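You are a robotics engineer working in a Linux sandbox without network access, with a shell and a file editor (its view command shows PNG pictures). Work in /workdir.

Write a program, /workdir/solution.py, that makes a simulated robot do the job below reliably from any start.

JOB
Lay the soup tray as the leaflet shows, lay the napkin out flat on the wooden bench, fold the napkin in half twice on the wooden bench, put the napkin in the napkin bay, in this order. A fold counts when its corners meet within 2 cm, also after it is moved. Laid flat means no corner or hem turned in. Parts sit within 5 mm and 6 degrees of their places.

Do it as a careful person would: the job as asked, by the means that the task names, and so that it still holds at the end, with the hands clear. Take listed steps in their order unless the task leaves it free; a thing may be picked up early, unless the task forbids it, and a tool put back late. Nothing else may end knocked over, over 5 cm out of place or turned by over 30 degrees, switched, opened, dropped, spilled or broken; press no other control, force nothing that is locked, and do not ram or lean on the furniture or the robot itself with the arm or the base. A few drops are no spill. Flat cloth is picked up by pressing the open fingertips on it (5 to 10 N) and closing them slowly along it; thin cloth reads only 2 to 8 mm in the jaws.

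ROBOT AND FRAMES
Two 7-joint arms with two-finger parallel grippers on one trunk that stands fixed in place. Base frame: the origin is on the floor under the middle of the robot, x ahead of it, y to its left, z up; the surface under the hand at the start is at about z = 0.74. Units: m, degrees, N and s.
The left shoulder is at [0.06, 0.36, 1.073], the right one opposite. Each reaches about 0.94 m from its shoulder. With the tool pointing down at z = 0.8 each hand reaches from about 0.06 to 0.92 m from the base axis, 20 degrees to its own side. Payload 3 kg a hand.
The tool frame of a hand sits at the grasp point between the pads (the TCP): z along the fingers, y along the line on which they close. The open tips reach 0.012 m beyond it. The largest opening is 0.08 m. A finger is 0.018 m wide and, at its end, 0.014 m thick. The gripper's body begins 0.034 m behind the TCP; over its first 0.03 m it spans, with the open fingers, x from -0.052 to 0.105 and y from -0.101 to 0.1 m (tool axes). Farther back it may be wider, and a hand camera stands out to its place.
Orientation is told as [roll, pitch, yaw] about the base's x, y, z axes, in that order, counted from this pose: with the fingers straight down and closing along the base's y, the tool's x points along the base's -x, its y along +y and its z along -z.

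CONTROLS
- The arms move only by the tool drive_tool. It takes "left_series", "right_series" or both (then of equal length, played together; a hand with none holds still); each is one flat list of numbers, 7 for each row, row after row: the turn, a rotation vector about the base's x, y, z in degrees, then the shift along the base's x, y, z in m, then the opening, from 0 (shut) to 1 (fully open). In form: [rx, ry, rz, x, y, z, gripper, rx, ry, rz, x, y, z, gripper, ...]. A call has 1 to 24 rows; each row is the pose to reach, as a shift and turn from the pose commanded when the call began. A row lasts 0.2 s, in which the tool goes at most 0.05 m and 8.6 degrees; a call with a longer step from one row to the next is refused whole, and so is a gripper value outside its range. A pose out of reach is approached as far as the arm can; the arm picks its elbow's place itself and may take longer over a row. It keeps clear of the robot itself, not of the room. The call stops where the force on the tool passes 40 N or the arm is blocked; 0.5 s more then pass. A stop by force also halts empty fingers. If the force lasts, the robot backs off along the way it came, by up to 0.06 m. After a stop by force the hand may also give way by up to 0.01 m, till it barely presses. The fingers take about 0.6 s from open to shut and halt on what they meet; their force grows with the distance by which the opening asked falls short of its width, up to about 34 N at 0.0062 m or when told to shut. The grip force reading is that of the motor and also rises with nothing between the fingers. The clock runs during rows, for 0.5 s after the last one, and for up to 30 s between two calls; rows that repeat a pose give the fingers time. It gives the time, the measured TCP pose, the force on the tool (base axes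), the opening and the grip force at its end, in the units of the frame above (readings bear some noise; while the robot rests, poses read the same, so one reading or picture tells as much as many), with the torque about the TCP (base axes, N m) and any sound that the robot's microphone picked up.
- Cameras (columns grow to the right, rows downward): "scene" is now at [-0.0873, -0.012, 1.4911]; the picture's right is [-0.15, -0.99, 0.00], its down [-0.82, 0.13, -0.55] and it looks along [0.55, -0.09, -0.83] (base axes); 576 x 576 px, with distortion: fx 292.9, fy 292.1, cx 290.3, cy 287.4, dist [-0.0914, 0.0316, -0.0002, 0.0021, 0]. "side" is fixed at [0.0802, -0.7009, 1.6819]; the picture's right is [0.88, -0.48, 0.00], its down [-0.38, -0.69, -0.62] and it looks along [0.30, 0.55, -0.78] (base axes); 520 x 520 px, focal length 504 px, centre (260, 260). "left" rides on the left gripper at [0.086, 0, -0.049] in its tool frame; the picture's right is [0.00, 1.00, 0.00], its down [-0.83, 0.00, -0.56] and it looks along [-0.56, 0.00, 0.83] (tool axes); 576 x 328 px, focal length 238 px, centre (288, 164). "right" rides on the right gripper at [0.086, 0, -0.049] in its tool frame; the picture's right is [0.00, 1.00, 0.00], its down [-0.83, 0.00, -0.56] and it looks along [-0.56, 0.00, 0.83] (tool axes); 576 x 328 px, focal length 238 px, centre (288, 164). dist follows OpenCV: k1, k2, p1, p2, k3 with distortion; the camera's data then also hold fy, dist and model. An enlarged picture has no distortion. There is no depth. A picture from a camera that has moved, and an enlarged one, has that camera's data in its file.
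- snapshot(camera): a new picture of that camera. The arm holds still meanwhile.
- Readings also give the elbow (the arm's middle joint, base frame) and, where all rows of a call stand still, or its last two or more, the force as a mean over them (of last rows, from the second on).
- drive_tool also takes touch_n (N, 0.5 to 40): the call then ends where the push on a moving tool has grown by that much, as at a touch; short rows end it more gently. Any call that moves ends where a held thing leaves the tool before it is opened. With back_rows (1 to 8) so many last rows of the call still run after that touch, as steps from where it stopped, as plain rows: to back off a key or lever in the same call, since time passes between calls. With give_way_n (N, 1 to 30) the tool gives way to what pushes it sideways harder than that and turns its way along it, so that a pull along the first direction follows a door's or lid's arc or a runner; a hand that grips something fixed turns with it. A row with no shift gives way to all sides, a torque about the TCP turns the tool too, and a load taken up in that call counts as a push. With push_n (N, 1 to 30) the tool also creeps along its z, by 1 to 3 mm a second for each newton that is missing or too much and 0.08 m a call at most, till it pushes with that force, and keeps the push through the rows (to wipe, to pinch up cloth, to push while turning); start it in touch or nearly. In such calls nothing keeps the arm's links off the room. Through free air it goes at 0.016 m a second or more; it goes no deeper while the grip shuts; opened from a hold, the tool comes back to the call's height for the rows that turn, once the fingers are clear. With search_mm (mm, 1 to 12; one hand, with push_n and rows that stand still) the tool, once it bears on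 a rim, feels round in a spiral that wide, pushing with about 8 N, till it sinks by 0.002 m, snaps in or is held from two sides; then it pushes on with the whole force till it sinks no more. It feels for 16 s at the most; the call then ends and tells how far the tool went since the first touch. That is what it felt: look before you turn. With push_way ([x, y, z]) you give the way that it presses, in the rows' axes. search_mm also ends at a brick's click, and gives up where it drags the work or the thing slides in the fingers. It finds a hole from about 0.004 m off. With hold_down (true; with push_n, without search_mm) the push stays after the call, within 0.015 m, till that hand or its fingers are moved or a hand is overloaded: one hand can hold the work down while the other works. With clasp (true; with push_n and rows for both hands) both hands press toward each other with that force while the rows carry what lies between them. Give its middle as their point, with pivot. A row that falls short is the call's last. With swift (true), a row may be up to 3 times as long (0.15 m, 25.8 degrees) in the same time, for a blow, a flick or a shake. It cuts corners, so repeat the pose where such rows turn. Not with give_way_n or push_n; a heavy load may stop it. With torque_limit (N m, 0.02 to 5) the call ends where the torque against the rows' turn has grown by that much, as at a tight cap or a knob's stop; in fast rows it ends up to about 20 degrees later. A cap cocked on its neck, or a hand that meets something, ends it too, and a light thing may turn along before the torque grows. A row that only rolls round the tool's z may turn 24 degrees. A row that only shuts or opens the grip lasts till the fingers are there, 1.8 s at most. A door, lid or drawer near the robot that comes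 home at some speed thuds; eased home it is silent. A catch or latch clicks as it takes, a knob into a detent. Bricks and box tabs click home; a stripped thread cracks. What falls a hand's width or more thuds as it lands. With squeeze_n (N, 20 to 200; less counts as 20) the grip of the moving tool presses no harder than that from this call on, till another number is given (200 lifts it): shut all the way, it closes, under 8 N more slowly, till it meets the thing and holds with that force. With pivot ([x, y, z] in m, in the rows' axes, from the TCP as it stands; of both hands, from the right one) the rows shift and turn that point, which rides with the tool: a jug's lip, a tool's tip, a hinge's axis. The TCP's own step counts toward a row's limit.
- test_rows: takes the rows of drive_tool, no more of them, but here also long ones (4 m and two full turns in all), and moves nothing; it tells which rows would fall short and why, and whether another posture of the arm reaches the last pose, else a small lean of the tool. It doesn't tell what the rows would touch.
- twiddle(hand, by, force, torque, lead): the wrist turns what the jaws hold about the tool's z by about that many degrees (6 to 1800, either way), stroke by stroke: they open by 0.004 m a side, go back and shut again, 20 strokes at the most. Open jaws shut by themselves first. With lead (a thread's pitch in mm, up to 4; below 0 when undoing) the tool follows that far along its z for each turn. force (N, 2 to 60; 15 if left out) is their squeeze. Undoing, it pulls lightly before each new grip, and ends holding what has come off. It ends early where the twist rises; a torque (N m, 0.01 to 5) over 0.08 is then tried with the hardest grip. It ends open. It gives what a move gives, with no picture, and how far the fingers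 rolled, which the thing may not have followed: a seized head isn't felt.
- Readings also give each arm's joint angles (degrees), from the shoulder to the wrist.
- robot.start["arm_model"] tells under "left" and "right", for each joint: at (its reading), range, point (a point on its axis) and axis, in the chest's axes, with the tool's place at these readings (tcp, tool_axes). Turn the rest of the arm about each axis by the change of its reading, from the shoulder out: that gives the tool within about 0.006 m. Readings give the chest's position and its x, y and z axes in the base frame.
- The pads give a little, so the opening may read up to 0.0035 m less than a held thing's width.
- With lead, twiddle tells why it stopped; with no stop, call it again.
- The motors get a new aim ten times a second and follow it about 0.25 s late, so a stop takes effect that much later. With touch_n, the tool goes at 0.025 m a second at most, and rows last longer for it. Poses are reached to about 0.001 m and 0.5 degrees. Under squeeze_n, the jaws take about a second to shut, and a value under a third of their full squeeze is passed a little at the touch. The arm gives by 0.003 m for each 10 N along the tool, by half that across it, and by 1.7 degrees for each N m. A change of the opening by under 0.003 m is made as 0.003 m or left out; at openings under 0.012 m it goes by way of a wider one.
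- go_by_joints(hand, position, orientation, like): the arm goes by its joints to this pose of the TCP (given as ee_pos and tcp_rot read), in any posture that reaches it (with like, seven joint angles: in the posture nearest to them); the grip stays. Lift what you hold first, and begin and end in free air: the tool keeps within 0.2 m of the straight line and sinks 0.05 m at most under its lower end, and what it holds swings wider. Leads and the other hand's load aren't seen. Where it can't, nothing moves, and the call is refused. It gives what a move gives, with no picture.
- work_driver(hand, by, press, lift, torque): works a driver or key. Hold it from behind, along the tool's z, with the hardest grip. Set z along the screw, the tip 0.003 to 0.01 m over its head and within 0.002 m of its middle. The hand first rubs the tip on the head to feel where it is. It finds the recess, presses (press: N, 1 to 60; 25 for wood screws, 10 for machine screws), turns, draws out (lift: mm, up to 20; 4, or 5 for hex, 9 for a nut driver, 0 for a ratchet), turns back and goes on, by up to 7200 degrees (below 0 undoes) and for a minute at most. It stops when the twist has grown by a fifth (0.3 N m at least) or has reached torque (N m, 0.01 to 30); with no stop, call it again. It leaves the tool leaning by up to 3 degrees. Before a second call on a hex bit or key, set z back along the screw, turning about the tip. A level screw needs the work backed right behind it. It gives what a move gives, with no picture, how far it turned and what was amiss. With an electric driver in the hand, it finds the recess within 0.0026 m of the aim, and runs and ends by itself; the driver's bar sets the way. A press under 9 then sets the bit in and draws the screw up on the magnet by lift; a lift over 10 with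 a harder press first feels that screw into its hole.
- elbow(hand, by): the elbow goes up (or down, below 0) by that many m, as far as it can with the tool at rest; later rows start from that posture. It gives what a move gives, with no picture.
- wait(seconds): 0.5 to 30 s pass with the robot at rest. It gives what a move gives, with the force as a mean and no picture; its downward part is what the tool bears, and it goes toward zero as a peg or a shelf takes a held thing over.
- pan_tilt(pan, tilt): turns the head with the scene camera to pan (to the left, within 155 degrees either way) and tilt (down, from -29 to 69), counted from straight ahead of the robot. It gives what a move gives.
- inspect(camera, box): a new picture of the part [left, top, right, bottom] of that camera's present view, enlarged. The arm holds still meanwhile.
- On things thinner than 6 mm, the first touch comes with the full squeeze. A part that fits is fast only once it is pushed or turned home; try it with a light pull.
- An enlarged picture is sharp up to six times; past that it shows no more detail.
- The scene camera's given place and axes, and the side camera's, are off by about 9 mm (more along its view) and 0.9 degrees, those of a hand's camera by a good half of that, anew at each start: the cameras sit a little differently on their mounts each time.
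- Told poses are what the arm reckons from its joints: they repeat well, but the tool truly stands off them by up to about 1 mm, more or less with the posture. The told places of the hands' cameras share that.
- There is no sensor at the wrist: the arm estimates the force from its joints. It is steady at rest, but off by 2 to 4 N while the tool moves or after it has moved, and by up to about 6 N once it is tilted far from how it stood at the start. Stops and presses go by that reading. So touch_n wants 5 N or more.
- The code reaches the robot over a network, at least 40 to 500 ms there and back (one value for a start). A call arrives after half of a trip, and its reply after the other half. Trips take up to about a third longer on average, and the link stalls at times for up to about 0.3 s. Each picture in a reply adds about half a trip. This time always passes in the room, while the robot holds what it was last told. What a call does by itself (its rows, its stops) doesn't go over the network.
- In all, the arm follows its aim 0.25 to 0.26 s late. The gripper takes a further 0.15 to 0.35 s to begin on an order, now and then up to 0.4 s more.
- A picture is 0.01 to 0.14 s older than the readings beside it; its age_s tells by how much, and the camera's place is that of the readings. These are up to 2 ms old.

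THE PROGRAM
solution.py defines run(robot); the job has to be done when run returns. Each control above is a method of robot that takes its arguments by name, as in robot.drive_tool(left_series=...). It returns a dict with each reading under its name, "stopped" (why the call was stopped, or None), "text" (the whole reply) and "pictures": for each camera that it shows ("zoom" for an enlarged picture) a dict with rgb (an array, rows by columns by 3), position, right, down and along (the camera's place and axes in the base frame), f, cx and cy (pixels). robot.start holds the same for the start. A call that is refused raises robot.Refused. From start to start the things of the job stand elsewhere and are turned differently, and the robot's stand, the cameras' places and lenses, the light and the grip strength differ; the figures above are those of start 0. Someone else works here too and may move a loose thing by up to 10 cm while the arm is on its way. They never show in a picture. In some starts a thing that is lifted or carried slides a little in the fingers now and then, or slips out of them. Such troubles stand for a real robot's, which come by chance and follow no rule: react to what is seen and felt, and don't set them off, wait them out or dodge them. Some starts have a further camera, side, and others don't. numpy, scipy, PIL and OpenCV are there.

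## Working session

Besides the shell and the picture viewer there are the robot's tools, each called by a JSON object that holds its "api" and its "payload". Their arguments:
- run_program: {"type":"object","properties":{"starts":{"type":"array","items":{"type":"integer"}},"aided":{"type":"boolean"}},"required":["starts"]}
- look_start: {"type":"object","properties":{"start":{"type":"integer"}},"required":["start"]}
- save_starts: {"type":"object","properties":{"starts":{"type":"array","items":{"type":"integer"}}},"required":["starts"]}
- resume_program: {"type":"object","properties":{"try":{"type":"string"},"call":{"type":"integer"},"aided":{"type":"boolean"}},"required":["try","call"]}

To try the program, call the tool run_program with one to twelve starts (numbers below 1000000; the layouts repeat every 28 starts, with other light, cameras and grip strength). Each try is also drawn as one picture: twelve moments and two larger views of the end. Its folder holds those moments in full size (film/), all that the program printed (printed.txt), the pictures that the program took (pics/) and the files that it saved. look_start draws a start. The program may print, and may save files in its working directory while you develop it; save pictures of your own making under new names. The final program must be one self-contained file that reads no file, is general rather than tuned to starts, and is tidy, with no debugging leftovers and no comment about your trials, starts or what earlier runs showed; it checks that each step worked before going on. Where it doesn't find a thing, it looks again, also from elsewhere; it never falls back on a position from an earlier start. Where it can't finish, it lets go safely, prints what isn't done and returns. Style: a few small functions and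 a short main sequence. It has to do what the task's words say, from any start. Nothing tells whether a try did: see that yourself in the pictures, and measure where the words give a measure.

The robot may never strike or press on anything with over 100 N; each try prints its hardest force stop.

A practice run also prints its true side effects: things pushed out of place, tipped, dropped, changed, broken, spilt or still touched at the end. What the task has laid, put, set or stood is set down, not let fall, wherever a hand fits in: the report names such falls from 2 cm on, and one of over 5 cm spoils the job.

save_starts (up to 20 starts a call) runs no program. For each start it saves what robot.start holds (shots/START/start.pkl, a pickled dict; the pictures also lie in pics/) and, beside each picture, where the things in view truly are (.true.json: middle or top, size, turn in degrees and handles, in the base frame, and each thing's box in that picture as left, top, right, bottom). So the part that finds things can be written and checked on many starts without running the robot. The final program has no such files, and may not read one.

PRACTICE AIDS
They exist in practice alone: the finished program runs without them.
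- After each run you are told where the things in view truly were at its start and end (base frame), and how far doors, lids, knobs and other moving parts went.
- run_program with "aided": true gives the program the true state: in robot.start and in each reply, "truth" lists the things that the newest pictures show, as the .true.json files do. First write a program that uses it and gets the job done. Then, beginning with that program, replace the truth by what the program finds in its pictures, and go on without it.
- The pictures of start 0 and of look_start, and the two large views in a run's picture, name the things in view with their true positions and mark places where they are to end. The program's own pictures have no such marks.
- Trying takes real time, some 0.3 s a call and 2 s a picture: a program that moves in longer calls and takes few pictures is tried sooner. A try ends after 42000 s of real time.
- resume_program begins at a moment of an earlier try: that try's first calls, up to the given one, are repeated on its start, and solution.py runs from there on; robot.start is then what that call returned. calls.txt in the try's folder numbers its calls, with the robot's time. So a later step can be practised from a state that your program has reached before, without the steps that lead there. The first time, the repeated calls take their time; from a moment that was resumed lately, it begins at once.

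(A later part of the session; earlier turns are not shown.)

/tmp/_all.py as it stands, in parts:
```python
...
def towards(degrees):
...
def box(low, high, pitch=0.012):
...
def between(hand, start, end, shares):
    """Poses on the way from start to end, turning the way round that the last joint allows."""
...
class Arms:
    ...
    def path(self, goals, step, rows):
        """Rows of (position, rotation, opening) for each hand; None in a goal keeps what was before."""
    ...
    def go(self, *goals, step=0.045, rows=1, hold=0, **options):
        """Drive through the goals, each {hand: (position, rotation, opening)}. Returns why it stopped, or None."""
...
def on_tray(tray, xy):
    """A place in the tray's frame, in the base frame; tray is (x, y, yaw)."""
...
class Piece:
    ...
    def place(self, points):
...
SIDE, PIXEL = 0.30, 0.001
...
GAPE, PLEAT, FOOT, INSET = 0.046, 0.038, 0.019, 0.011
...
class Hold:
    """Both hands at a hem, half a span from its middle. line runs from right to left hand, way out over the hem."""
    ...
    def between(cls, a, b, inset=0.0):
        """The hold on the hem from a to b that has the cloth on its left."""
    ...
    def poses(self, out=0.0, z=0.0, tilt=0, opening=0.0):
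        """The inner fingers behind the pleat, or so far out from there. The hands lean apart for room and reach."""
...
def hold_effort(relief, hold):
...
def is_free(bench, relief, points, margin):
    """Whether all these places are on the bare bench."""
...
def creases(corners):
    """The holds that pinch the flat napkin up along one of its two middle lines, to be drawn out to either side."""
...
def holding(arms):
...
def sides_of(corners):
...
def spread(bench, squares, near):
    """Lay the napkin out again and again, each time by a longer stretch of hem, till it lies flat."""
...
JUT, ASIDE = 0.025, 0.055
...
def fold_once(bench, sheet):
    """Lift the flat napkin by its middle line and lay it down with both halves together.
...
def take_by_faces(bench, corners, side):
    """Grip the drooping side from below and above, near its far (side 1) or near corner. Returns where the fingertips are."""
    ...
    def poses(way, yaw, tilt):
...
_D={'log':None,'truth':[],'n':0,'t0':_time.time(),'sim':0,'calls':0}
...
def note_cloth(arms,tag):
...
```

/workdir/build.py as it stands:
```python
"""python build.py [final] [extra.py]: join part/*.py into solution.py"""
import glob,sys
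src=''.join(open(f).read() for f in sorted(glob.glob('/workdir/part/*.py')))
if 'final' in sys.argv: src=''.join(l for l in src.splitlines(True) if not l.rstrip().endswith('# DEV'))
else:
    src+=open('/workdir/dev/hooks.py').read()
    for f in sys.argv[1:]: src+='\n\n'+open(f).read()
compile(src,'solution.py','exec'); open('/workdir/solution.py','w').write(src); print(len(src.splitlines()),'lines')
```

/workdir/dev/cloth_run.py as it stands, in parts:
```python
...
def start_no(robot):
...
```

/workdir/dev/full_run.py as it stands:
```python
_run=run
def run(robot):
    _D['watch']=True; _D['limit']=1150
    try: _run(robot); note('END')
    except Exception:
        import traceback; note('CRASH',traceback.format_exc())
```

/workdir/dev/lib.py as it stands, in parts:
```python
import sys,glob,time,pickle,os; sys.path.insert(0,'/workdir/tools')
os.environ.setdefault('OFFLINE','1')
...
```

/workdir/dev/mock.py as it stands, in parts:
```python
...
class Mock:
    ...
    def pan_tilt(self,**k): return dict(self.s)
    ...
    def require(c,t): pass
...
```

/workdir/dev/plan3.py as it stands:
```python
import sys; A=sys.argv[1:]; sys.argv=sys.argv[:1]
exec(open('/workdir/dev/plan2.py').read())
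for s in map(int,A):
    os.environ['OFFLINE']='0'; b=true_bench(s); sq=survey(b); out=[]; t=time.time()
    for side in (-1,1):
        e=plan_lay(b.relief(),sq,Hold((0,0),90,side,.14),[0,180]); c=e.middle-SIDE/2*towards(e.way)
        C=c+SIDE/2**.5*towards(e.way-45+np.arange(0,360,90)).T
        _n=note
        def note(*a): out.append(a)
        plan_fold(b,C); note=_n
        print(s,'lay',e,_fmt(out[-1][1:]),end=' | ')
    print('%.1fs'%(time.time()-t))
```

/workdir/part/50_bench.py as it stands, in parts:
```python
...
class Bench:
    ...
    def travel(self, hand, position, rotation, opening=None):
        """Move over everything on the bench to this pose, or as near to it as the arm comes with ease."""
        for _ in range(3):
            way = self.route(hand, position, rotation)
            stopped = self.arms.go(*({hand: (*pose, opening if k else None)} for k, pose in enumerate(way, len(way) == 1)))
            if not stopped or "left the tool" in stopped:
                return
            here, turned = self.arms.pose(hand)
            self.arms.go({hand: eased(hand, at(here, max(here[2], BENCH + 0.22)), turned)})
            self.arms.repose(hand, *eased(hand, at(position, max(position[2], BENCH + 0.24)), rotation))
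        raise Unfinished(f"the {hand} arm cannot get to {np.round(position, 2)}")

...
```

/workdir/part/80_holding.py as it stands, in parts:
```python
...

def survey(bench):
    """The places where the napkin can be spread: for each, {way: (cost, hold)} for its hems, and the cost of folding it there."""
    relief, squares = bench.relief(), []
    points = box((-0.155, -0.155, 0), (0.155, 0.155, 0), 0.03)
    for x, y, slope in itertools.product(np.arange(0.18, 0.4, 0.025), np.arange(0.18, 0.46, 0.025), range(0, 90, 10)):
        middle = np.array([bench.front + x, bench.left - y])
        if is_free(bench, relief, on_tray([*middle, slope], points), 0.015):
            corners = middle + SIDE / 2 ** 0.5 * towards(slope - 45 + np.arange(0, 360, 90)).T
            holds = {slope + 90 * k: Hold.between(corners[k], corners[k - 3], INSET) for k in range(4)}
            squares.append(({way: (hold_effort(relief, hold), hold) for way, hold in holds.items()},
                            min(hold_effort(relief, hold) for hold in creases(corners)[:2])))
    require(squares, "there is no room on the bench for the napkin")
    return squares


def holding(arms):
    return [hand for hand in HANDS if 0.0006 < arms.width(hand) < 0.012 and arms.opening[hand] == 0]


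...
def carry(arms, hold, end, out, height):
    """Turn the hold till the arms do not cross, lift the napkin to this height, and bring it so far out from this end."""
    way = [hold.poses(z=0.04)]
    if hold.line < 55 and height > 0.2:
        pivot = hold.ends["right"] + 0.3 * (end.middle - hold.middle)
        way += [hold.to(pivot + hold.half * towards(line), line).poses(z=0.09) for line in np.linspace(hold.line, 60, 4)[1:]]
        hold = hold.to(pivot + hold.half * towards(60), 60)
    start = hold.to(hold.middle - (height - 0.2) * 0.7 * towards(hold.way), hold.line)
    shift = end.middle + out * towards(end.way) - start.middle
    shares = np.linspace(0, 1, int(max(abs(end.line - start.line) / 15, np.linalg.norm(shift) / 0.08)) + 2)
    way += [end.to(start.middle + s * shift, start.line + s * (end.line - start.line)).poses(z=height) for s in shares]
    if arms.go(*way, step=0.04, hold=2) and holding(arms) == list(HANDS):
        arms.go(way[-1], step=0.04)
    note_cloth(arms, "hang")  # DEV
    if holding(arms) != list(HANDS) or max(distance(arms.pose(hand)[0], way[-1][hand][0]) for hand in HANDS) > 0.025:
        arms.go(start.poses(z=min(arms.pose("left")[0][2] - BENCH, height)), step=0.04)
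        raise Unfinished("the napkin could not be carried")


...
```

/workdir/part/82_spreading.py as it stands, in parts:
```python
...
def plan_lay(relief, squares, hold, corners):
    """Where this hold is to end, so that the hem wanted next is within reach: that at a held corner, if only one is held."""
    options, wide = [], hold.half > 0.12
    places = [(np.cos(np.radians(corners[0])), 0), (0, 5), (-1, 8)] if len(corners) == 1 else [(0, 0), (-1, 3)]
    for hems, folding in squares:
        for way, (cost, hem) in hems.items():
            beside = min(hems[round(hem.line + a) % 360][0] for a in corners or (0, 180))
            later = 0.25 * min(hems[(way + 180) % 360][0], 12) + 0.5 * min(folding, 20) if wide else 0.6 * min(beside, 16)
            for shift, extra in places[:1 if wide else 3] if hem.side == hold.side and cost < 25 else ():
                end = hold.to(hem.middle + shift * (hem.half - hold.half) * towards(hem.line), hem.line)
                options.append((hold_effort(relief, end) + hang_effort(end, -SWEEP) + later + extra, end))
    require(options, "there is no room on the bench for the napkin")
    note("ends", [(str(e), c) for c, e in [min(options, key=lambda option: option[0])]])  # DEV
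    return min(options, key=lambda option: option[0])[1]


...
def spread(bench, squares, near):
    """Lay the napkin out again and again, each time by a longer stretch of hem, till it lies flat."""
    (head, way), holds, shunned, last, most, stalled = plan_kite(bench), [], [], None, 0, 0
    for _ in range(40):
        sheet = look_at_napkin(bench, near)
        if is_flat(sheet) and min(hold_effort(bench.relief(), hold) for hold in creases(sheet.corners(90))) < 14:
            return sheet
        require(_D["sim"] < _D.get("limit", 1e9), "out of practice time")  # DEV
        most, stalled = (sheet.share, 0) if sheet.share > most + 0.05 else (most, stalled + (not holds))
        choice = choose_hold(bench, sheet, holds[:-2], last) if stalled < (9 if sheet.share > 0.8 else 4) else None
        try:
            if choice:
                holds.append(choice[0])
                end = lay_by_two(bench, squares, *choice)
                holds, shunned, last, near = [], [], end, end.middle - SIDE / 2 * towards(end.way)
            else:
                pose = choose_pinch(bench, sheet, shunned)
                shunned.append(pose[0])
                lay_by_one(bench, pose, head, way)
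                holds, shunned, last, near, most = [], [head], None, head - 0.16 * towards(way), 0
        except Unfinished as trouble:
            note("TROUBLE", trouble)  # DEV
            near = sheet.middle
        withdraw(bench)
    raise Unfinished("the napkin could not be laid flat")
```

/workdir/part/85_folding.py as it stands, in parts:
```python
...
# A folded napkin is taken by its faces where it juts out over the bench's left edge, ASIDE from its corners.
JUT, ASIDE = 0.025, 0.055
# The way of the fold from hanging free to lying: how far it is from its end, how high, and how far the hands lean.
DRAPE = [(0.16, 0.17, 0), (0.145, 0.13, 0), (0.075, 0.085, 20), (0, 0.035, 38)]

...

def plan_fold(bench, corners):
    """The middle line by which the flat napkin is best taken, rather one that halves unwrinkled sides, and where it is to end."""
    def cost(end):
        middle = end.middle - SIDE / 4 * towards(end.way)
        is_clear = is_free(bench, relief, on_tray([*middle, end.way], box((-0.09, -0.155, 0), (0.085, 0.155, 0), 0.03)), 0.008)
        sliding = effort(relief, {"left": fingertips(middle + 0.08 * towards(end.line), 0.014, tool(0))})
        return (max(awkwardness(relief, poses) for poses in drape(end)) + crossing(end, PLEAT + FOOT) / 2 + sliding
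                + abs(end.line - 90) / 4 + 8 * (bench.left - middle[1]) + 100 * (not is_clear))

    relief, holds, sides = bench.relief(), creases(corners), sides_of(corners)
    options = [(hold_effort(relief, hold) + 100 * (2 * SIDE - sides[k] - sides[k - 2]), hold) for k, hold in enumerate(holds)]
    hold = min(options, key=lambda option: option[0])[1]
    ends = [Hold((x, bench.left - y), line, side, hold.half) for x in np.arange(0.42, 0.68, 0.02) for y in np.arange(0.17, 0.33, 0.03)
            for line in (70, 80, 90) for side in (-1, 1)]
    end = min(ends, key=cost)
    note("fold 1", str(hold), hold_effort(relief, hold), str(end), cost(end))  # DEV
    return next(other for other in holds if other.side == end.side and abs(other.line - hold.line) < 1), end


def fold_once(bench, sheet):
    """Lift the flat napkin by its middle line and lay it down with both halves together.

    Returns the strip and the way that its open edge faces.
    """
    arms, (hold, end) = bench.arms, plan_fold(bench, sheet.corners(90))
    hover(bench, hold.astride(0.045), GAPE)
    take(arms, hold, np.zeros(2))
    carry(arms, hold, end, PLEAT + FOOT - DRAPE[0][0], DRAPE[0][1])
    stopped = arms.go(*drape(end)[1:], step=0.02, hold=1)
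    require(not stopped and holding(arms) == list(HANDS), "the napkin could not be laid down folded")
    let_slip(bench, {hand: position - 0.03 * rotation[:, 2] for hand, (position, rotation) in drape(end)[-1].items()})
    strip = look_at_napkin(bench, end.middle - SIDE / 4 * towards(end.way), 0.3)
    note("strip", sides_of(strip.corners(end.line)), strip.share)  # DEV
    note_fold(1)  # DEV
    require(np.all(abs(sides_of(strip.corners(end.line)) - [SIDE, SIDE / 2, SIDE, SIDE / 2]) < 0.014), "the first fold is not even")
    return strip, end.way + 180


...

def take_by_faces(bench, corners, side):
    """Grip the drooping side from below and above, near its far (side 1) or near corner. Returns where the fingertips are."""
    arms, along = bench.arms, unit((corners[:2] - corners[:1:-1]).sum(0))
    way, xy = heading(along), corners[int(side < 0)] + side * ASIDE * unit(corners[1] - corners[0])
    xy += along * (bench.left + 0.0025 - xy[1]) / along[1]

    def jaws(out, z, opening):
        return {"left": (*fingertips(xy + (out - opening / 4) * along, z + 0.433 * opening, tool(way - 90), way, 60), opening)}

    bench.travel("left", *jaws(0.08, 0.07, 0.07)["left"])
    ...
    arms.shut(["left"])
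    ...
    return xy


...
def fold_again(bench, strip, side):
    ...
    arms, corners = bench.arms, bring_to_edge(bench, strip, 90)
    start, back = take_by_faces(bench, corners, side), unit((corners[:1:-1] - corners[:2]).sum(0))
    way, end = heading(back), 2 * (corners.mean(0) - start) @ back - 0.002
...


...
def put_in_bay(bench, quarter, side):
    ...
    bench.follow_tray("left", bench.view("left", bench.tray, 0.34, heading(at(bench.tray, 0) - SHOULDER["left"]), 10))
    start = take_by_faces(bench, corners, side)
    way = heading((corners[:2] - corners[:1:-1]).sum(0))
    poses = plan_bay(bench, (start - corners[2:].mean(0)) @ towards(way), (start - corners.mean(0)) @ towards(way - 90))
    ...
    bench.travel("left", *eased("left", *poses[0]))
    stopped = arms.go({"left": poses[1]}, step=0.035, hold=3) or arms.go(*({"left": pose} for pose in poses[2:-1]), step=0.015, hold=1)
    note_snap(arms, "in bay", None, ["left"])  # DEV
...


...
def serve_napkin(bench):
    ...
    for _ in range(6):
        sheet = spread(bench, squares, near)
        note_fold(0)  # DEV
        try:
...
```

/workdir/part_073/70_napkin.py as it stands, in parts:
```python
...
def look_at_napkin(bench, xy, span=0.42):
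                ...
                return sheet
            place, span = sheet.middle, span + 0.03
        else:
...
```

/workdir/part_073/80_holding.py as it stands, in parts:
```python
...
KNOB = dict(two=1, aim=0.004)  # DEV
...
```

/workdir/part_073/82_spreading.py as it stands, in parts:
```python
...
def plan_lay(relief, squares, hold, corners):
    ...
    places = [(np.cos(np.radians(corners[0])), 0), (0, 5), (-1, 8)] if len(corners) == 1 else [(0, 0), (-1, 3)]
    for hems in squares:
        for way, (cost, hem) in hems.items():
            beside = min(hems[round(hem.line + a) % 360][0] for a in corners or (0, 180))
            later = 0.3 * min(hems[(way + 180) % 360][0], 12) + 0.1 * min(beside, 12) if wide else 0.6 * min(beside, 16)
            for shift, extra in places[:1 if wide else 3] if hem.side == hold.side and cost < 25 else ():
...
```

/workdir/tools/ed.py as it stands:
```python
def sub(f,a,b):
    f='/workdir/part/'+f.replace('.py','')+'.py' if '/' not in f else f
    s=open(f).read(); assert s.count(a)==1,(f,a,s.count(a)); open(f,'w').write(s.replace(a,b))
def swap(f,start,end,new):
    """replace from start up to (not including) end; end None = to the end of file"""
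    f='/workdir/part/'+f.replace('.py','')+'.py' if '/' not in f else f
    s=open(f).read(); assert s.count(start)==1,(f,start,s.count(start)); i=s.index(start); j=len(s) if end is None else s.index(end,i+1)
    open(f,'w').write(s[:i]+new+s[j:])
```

View /workdir/view/a.png

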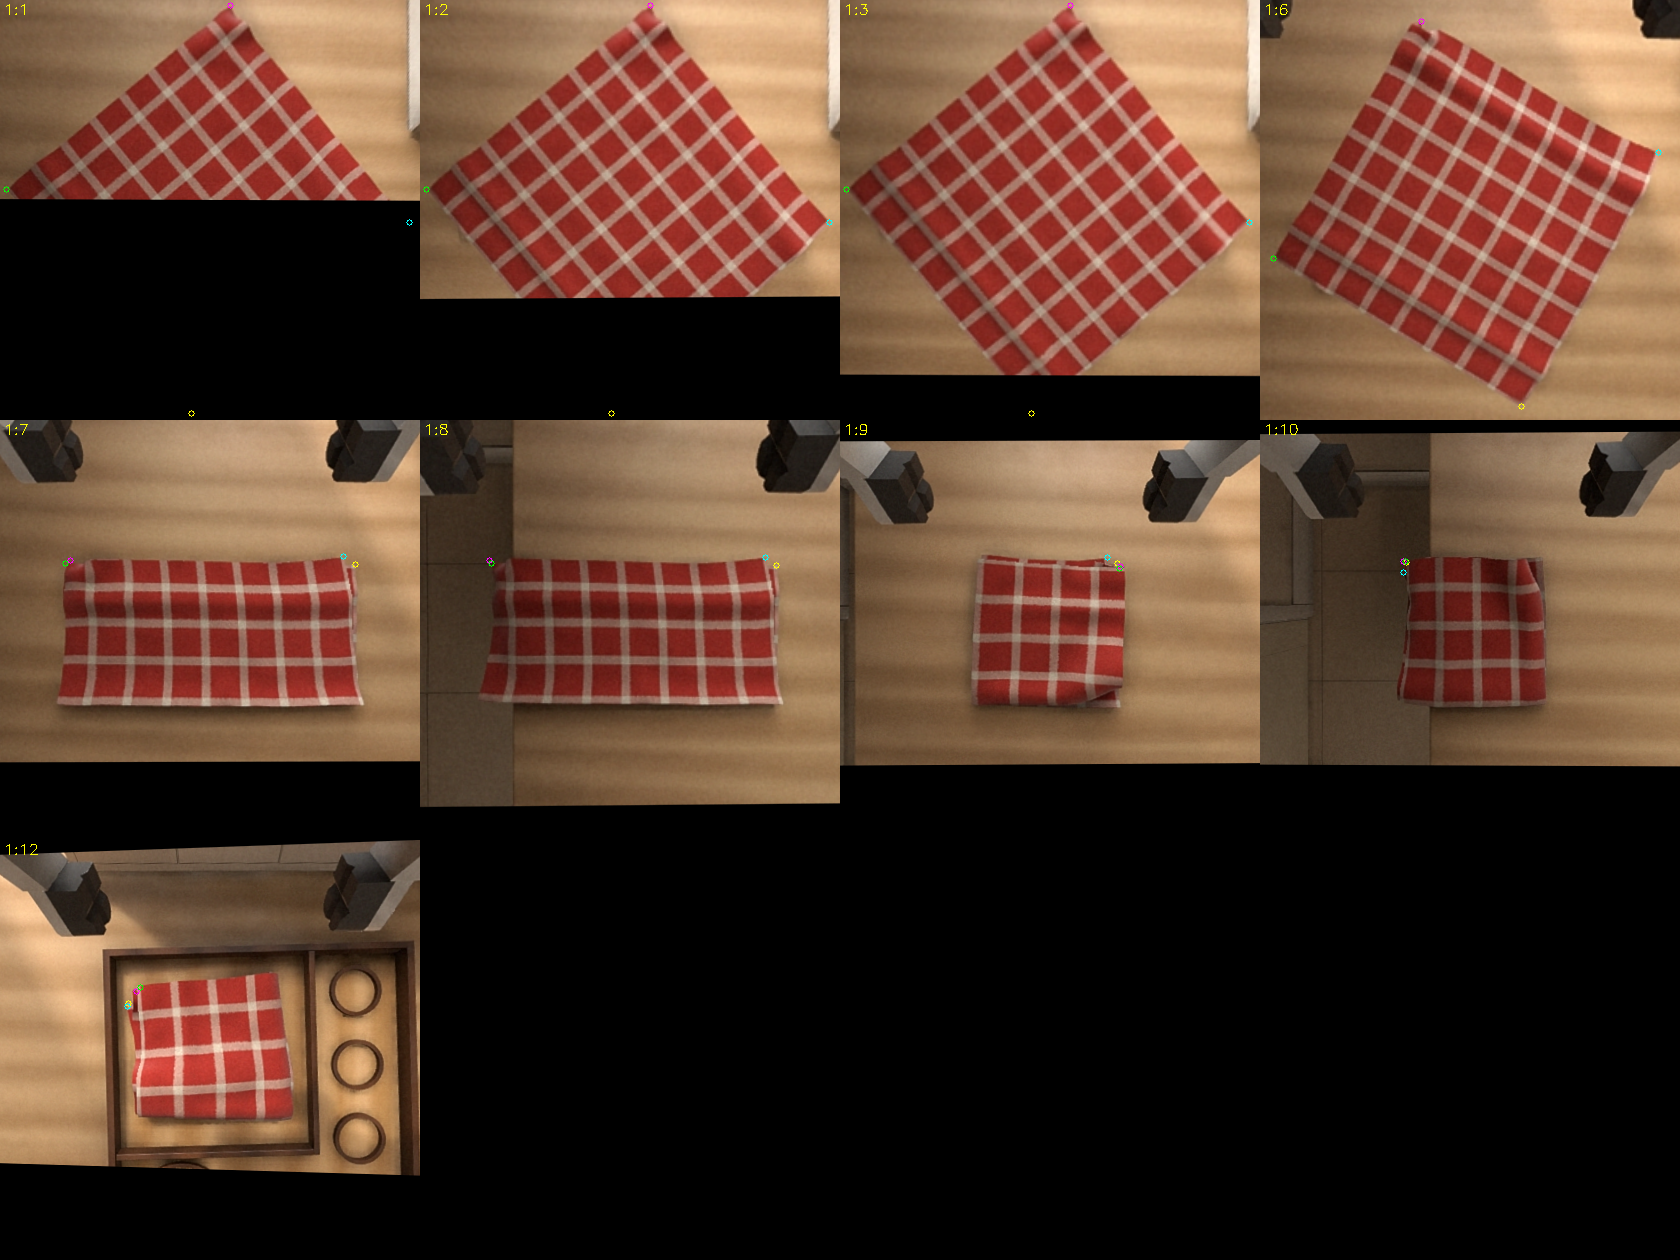

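```bash
cd /workdir
python - <<'P'
import sys; sys.path.insert(0,'/workdir/tools')
from ed import sub,swap
sub('70_napkin','        for _ in range(3):\n            slant','        for _ in range(5):\n            slant')
sub('70_napkin','place, span = sheet.middle, span + 0.03','place, span = sheet.middle + 0.5 * (not sheet.whole) * (sheet.middle - place[:2]), min(span + 0.03, 0.5)')
swap('80_holding','def survey(bench):','def holding(',
'''def survey(bench):
    """The places where the napkin can be spread: for each, by the way that a hem faces, its cost, its hold and the cost of halving it."""
    relief, squares = bench.relief(), []
    points = box((-0.155, -0.155, 0), (0.155, 0.155, 0), 0.03)
    for x, y, slope in itertools.product(np.arange(0.18, 0.4, 0.025), np.arange(0.18, 0.46, 0.025), range(0, 90, 10)):
        middle = np.array([bench.front + x, bench.left - y])
        if is_free(bench, relief, on_tray([*middle, slope], points), 0.015):
            corners = middle + SIDE / 2 ** 0.5 * towards(slope - 45 + np.arange(0, 360, 90)).T
            hems = [Hold.between(corners[k], corners[k - 3], INSET) for k in range(4)]
            halving = [hold_effort(relief, hold) for hold in creases(corners)[:2]]
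            squares.append({slope + 90 * k: (hold_effort(relief, hem), hem, halving[k % 2]) for k, hem in enumerate(hems)})
    require(squares, "there is no room on the bench for the napkin")
    return squares


''')
sub('82_spreading','''    for hems, folding in squares:
        for way, (cost, hem) in hems.items():
''','''    for hems in squares:
        for way, (cost, hem, halving) in hems.items():
            folding = min(halving, hems[(way + 90) % 360][2] + 6)
''')
sub('82_spreading','''creases(sheet.corners(90))) < 14:
            return sheet
''','''creases(sheet.corners(90))) < 14:
            return sheet, last
''')
sub('82_spreading','till it lies flat."""','till it lies flat.\n\n    Returns it and the hold on the hem that was laid last, if any.\n    """')
sub('85_folding','''def plan_fold(bench, corners):
    """The middle line by which the flat napkin is best taken, rather one that halves unwrinkled sides, and where it is to end."""''',
'''def plan_fold(bench, corners, last):
    """The middle line by which the flat napkin is best taken, rather the one that halves the hem held last, and where it is to end."""''')
sub('85_folding','''    relief, holds, sides = bench.relief(), creases(corners), sides_of(corners)
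    options = [(hold_effort(relief, hold) + 100 * (2 * SIDE - sides[k] - sides[k - 2]), hold) for k, hold in enumerate(holds)]
    hold = min(options, key=lambda option: option[0])[1]
''','''    relief, holds = bench.relief(), creases(corners)
    hold = min(holds, key=lambda hold: hold_effort(relief, hold) + (6 * (towards(hold.line) @ towards(last.line)) ** 2 if last else 0))
''')
sub('85_folding','str(end), cost(end))  # DEV','str(end), cost(end), "last", str(last))  # DEV')
sub('85_folding','def fold_once(bench, sheet):','def fold_once(bench, sheet, last):')
sub('85_folding','plan_fold(bench, sheet.corners(90))','plan_fold(bench, sheet.corners(90), last)')
sub('85_folding','sheet = spread(bench, squares, near)','sheet, last = spread(bench, squares, near)')
sub('85_folding','fold_once(bench, sheet)\n','fold_once(bench, sheet, last)\n')
sub('80_holding','if hold.line < 55 and height > 0.2:','if hold.line < (55 if height > 0.2 else 35):')
sub('85_folding','def take_by_faces(bench, corners, side):','def take_by_faces(bench, corners, side, aside):')
sub('85_folding','side * ASIDE * unit','side * aside * unit')
sub('85_folding','take_by_faces(bench, corners, side), unit','take_by_faces(bench, corners, side, ASIDE), unit')
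sub('85_folding','start = take_by_faces(bench, corners, side)\n','start = take_by_faces(bench, corners, side, KNOB["aside"])\n')
sub('85_folding','JUT, ASIDE = 0.025, 0.055\n','JUT, ASIDE = 0.025, 0.055\nKNOB = dict(aside=0.045)  # DEV\n')
sub('85_folding','''    stopped = arms.go({"left": poses[1]}, step=0.035, hold=3) or''','''    note_cloth(arms, "over bay")  # DEV
    stopped = arms.go({"left": poses[1]}, step=0.035, hold=3) or''')
sub('/workdir/dev/plan3.py','plan_fold(b,C)','plan_fold(b,C,e)')
open('/workdir/dev/full_run.py','w').write('''_run=run
def run(robot):
    _D['watch']=True; _D['limit']=1050; s=start_no(robot); _D['snaps']=('in bay',)
    KNOB['aside']=(0.045,0.033)[_ORDER.index(s)%2 if s in _ORDER else 0]; note('start',s,KNOB)
    robot.pan_tilt(pan=10,tilt=52)
    try: _run(robot); note('END')
    except Exception:
        import traceback; note('CRASH',traceback.format_exc())
_ORDER=[2,4,6,8,9,10,14,16,17,18,19,23]
'''+[l for l in open('/workdir/dev/cloth_run.py') if l.startswith('_STARTS')][0])
P
python dev/plan3.py 0 1 5 11 13 19 | cut -c1-330; python build.py dev/full_run.py; sed -n 1,30p dev/mock.py | cut -c1-170
```

```text
0 lay ([0.6749 0.1886] 50 -1 0.14) (([0.5309 0.3094] 50 1 0.139) 0 ([0.52 0.42] 90 1 0.139) 2.194 last ([0.6749 0.1886] 50 -1 0.14)) | 0 lay ([0.4451 0.3814] 50 1 0.14) (([0.5891 0.2606] 50 -1 0.139) 0 ([0.52 0.42] 90 1 0.139) 2.194 last ([0.4451 0.3814] 50 1 0.14)) | 3.7s
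1 lay ([0.6899 0.185] 60 -1 0.14) (([0.5271 0.279] 60 1 0.139) 0 ([0.48 0.32] 90 1 0.139) 2.043 last ([0.6899 0.185] 60 -1 0.14)) | 1 lay ([0.5337 0.376] 20 1 0.14) (([0.5493 0.222] 110 1 0.139) 0.1124 ([0.48 0.32] 90 1 0.139) 2.043 last ([0.5337 0.376] 20 1 0.14)) | 3.4s
5 lay ([0.5899 0.285] 60 -1 0.14) (([0.4271 0.379] 60 1 0.139) 0 ([0.5 0.42] 90 1 0.139) 4.583 last ([0.5899 0.285] 60 -1 0.14)) | 5 lay ([0.3801 0.435] 60 1 0.14) (([0.5429 0.341] 60 -1 0.139) 0 ([0.5 0.42] 90 1 0.139) 4.583 last ([0.3801 0.435] 60 1 0.14)) | 3.2s
11 lay ([0.676 0.4087] 70 -1 0.14) (([0.5707 0.447] 70 -1 0.139) 1.357 ([0.48 0.46] 90 1 0.139) 8.439 last ([0.676 0.4087] 70 -1 0.14)) | 11 lay ([0.394 0.5113] 70 1 0.14) (([0.5707 0.447] 70 -1 0.139) 1.357 ([0.48 0.46] 90 1 0.139) 8.439 last ([0.394 0.5113] 70 1 0.14)) | 3.5s
13 lay ([0.751 0.3087] 70 -1 0.14) (([0.5743 0.373] 70 1 0.139) 5.1 ([0.52 0.42] 90 1 0.139) 2.194 last ([0.751 0.3087] 70 -1 0.14)) | 13 lay ([0.419 0.4113] 70 1 0.14) (([0.5957 0.347] 70 -1 0.139) 0.1969 ([0.52 0.42] 90 1 0.139) 2.194 last ([0.419 0.4113] 70 1 0.14)) | 3.2s
19 lay ([0.685 0.1051] 30 -1 0.14) (([0.6429 0.254] 120 -1 0.139) 1.509 ([0.48 0.32] 90 1 0.139) 2.043 last ([0.685 0.1051] 30 -1 0.14)) | 19 lay ([0.5337 0.376] 20 1 0.14) (([0.5493 0.222] 110 1 0.139) 0.1124 ([0.48 0.32] 90 1 0.139) 2.043 last ([0.5337 0.376] 20 1 0.14)) | 3.6s
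2034 lines
"""mock.py RUN [extra.py]: run the cloth steps on a kinematic stand-in that replays RUN's napkin views"""
import sys; ARGS=sys.argv[1:]; sys.argv=sys.argv[:1]
import os; os.environ['OFFLINE']=os.environ.get('V','0')
exec(open('/workdir/dev/sheets.py').read())
class Mock:
    class Refused(Exception): pass
    def __init__(self,s):
        self.start=pickle.load(open('/workdir/shots/%d/start.pkl'%s,'rb')); self.s=dict(self.start); self.s['stopped']=None; self.n=0
    def drive_tool(self,**k):
        self.n+=1
        for h in HANDS:
            if h+'_series' in k:
                r=np.array(k[h+'_series']).reshape(-1,7); assert 1<=len(r)<=24
                d=np.diff(np.vstack([np.zeros(7),r]),axis=0); assert np.linalg.norm(d[:,3:6],axis=1).max()<=0.05,d
                R=Rot.from_rotvec(np.vstack([np.zeros(3),r[:,:3]]),degrees=True); assert np.degrees((R[1:]*R[:-1].inv()).magnitude()).max()<=8.6
                self.s[h+'_ee_pos']=list(np.array(self.s[h+'_ee_pos'])+r[-1,3:6])
                self.s[h+'_tcp_rot']=list((R[-1]*Rot.from_euler('xyz',self.s[h+'_tcp_rot'],degrees=True)).as_euler('xyz',degrees=True))
                self.s[h+'_gripper_width']=max(0.002,r[-1,6]*.08); self.s[h+'_grip_force']=30*(r[-1,6]==0)
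                self.s['time_s']+=len(r)*.2/2+.3
        return dict(self.s)
    def go_by_joints(self,hand,position,orientation,like):
        self.s[hand+'_ee_pos'],self.s[hand+'_tcp_rot']=position,orientation; return dict(self.s)
    def snapshot(self,camera): return dict(self.s,truth=DEV['truth'])
    def test_rows(self,**k):
        assert all(len(v)<=24*7 for v in k.values()); return dict(text='every row is in reach')
    def pan_tilt(self,**k): return dict(self.s)
    def wait(self,**k): return dict(self.s)
RUN=ARGS[0]; S=int(RUN.split('start')[1])%28
for f in ARGS[1:]: exec(open(f).read())
_seq=[d for d in sheets(RUN) if d['share']>0.06]
```

```bash
cd /workdir && ls part/ && wc -l part/* && ls runs | tail -5 && tail -30 solution.py
```

```text
10_basics.py
20_views.py
25_arms.py
30_tray.py
40_ware.py
45_find.py
50_bench.py
60_laying.py
70_napkin.py
80_holding.py
82_spreading.py
85_folding.py
90_main.py
    69 part/10_basics.py
    98 part/20_views.py
   164 part/25_arms.py
   126 part/30_tray.py
    93 part/40_ware.py
   150 part/45_find.py
   232 part/50_bench.py
   228 part/60_laying.py
   101 part/70_napkin.py
   248 part/80_holding.py
   177 part/82_spreading.py
   199 part/85_folding.py
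    39 part/90_main.py
  1924 total
075_start15
076_start15
077_start1
078_start1
079_start1
    KNOB.update(two=int(_D.get('v',0)%3>0))
    note('variant',KNOB['two'],0,end.half)
def note_strip(bench,end):
    if not _D.get('watch'): return
    arms=bench.arms
    arms.go({h:(at(arms.pose(h)[0],BENCH+0.06),) for h in HANDS})
    arms.go(end.wider(-0.025).astride(0.07),hold=1)
    for h in HANDS: bench.look(h)
    note('STRIPVIEWS',_D['n']-1,_D['n'],str(end),_nap())
def note_quarter(bench,corners):
    pass
def enough_lays():
    _D['flats']=_D.get('flats',0)+1; note('FLAT',_D['flats'])
    return _D['flats']>=_D.get('want',1) or _D['sim']>_D.get('limit',1e9)-130

def note_step(bench,name):
    note('STEP',name,'t=%d'%_D['sim'])
    if name.startswith('lay the tray'): _pickle.dump(dict(tray=bench.tray,leaflet=bench.leaflet,front=bench.front,left=bench.left,mount=bench.arms.mount,wood=bench.arms.wood),open('bench.pkl','wb'))


_run=run
def run(robot):
    _D['watch']=True; _D['limit']=1050; s=start_no(robot); _D['snaps']=('in bay',)
    KNOB['aside']=(0.045,0.033)[_ORDER.index(s)%2 if s in _ORDER else 0]; note('start',s,KNOB)
    robot.pan_tilt(pan=10,tilt=52)
    try: _run(robot); note('END')
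    except Exception:
        import traceback; note('CRASH',traceback.format_exc())
_ORDER=[2,4,6,8,9,10,14,16,17,18,19,23]
_STARTS={(0.496, 0.175, 1.02): 0, (0.518, 0.177, 1.041): 1, (0.601, 0.231, 1.052): 2, (0.539, 0.196, 1.068): 3, (0.577, 0.224, 1.039): 4, (0.5, 0.152, 0.999): 5, (0.602, 0.341, 1.073): 6, (0.406, 0.056, 1.067): 7, (0.508, 0.179, 1.046): 8, (0.632, 0.28, 1.065): 9, (0.546, 0.287, 1.076): 10, (0.437, 0.278, 1.038): 11, (0.613, 0.281, 1.048): 12, (0.541, 0.272, 1.045): 13, (0.594, 0.186, 0.999): 14, (0.601, 0.212, 1.014): 15, (0.477, 0.274, 1.029): 16, (0.605, 0.242, 1.035): 17, (0.596, 0.336, 0.978): 18, (0.629, 0.187, 1.016): 19, (0.54, 0.174, 1.031): 20, (0.581, 0.255, 1.047): 21, (0.65, 0.253, 1.061): 22, (0.619, 0.213, 0.978): 23, (0.637, 0.162, 1.003): 24, (0.577, 0.165, 1.036): 25, (0.564, 0.221, 0.999): 26, (0.492, 0.18, 1.069): 27}
```

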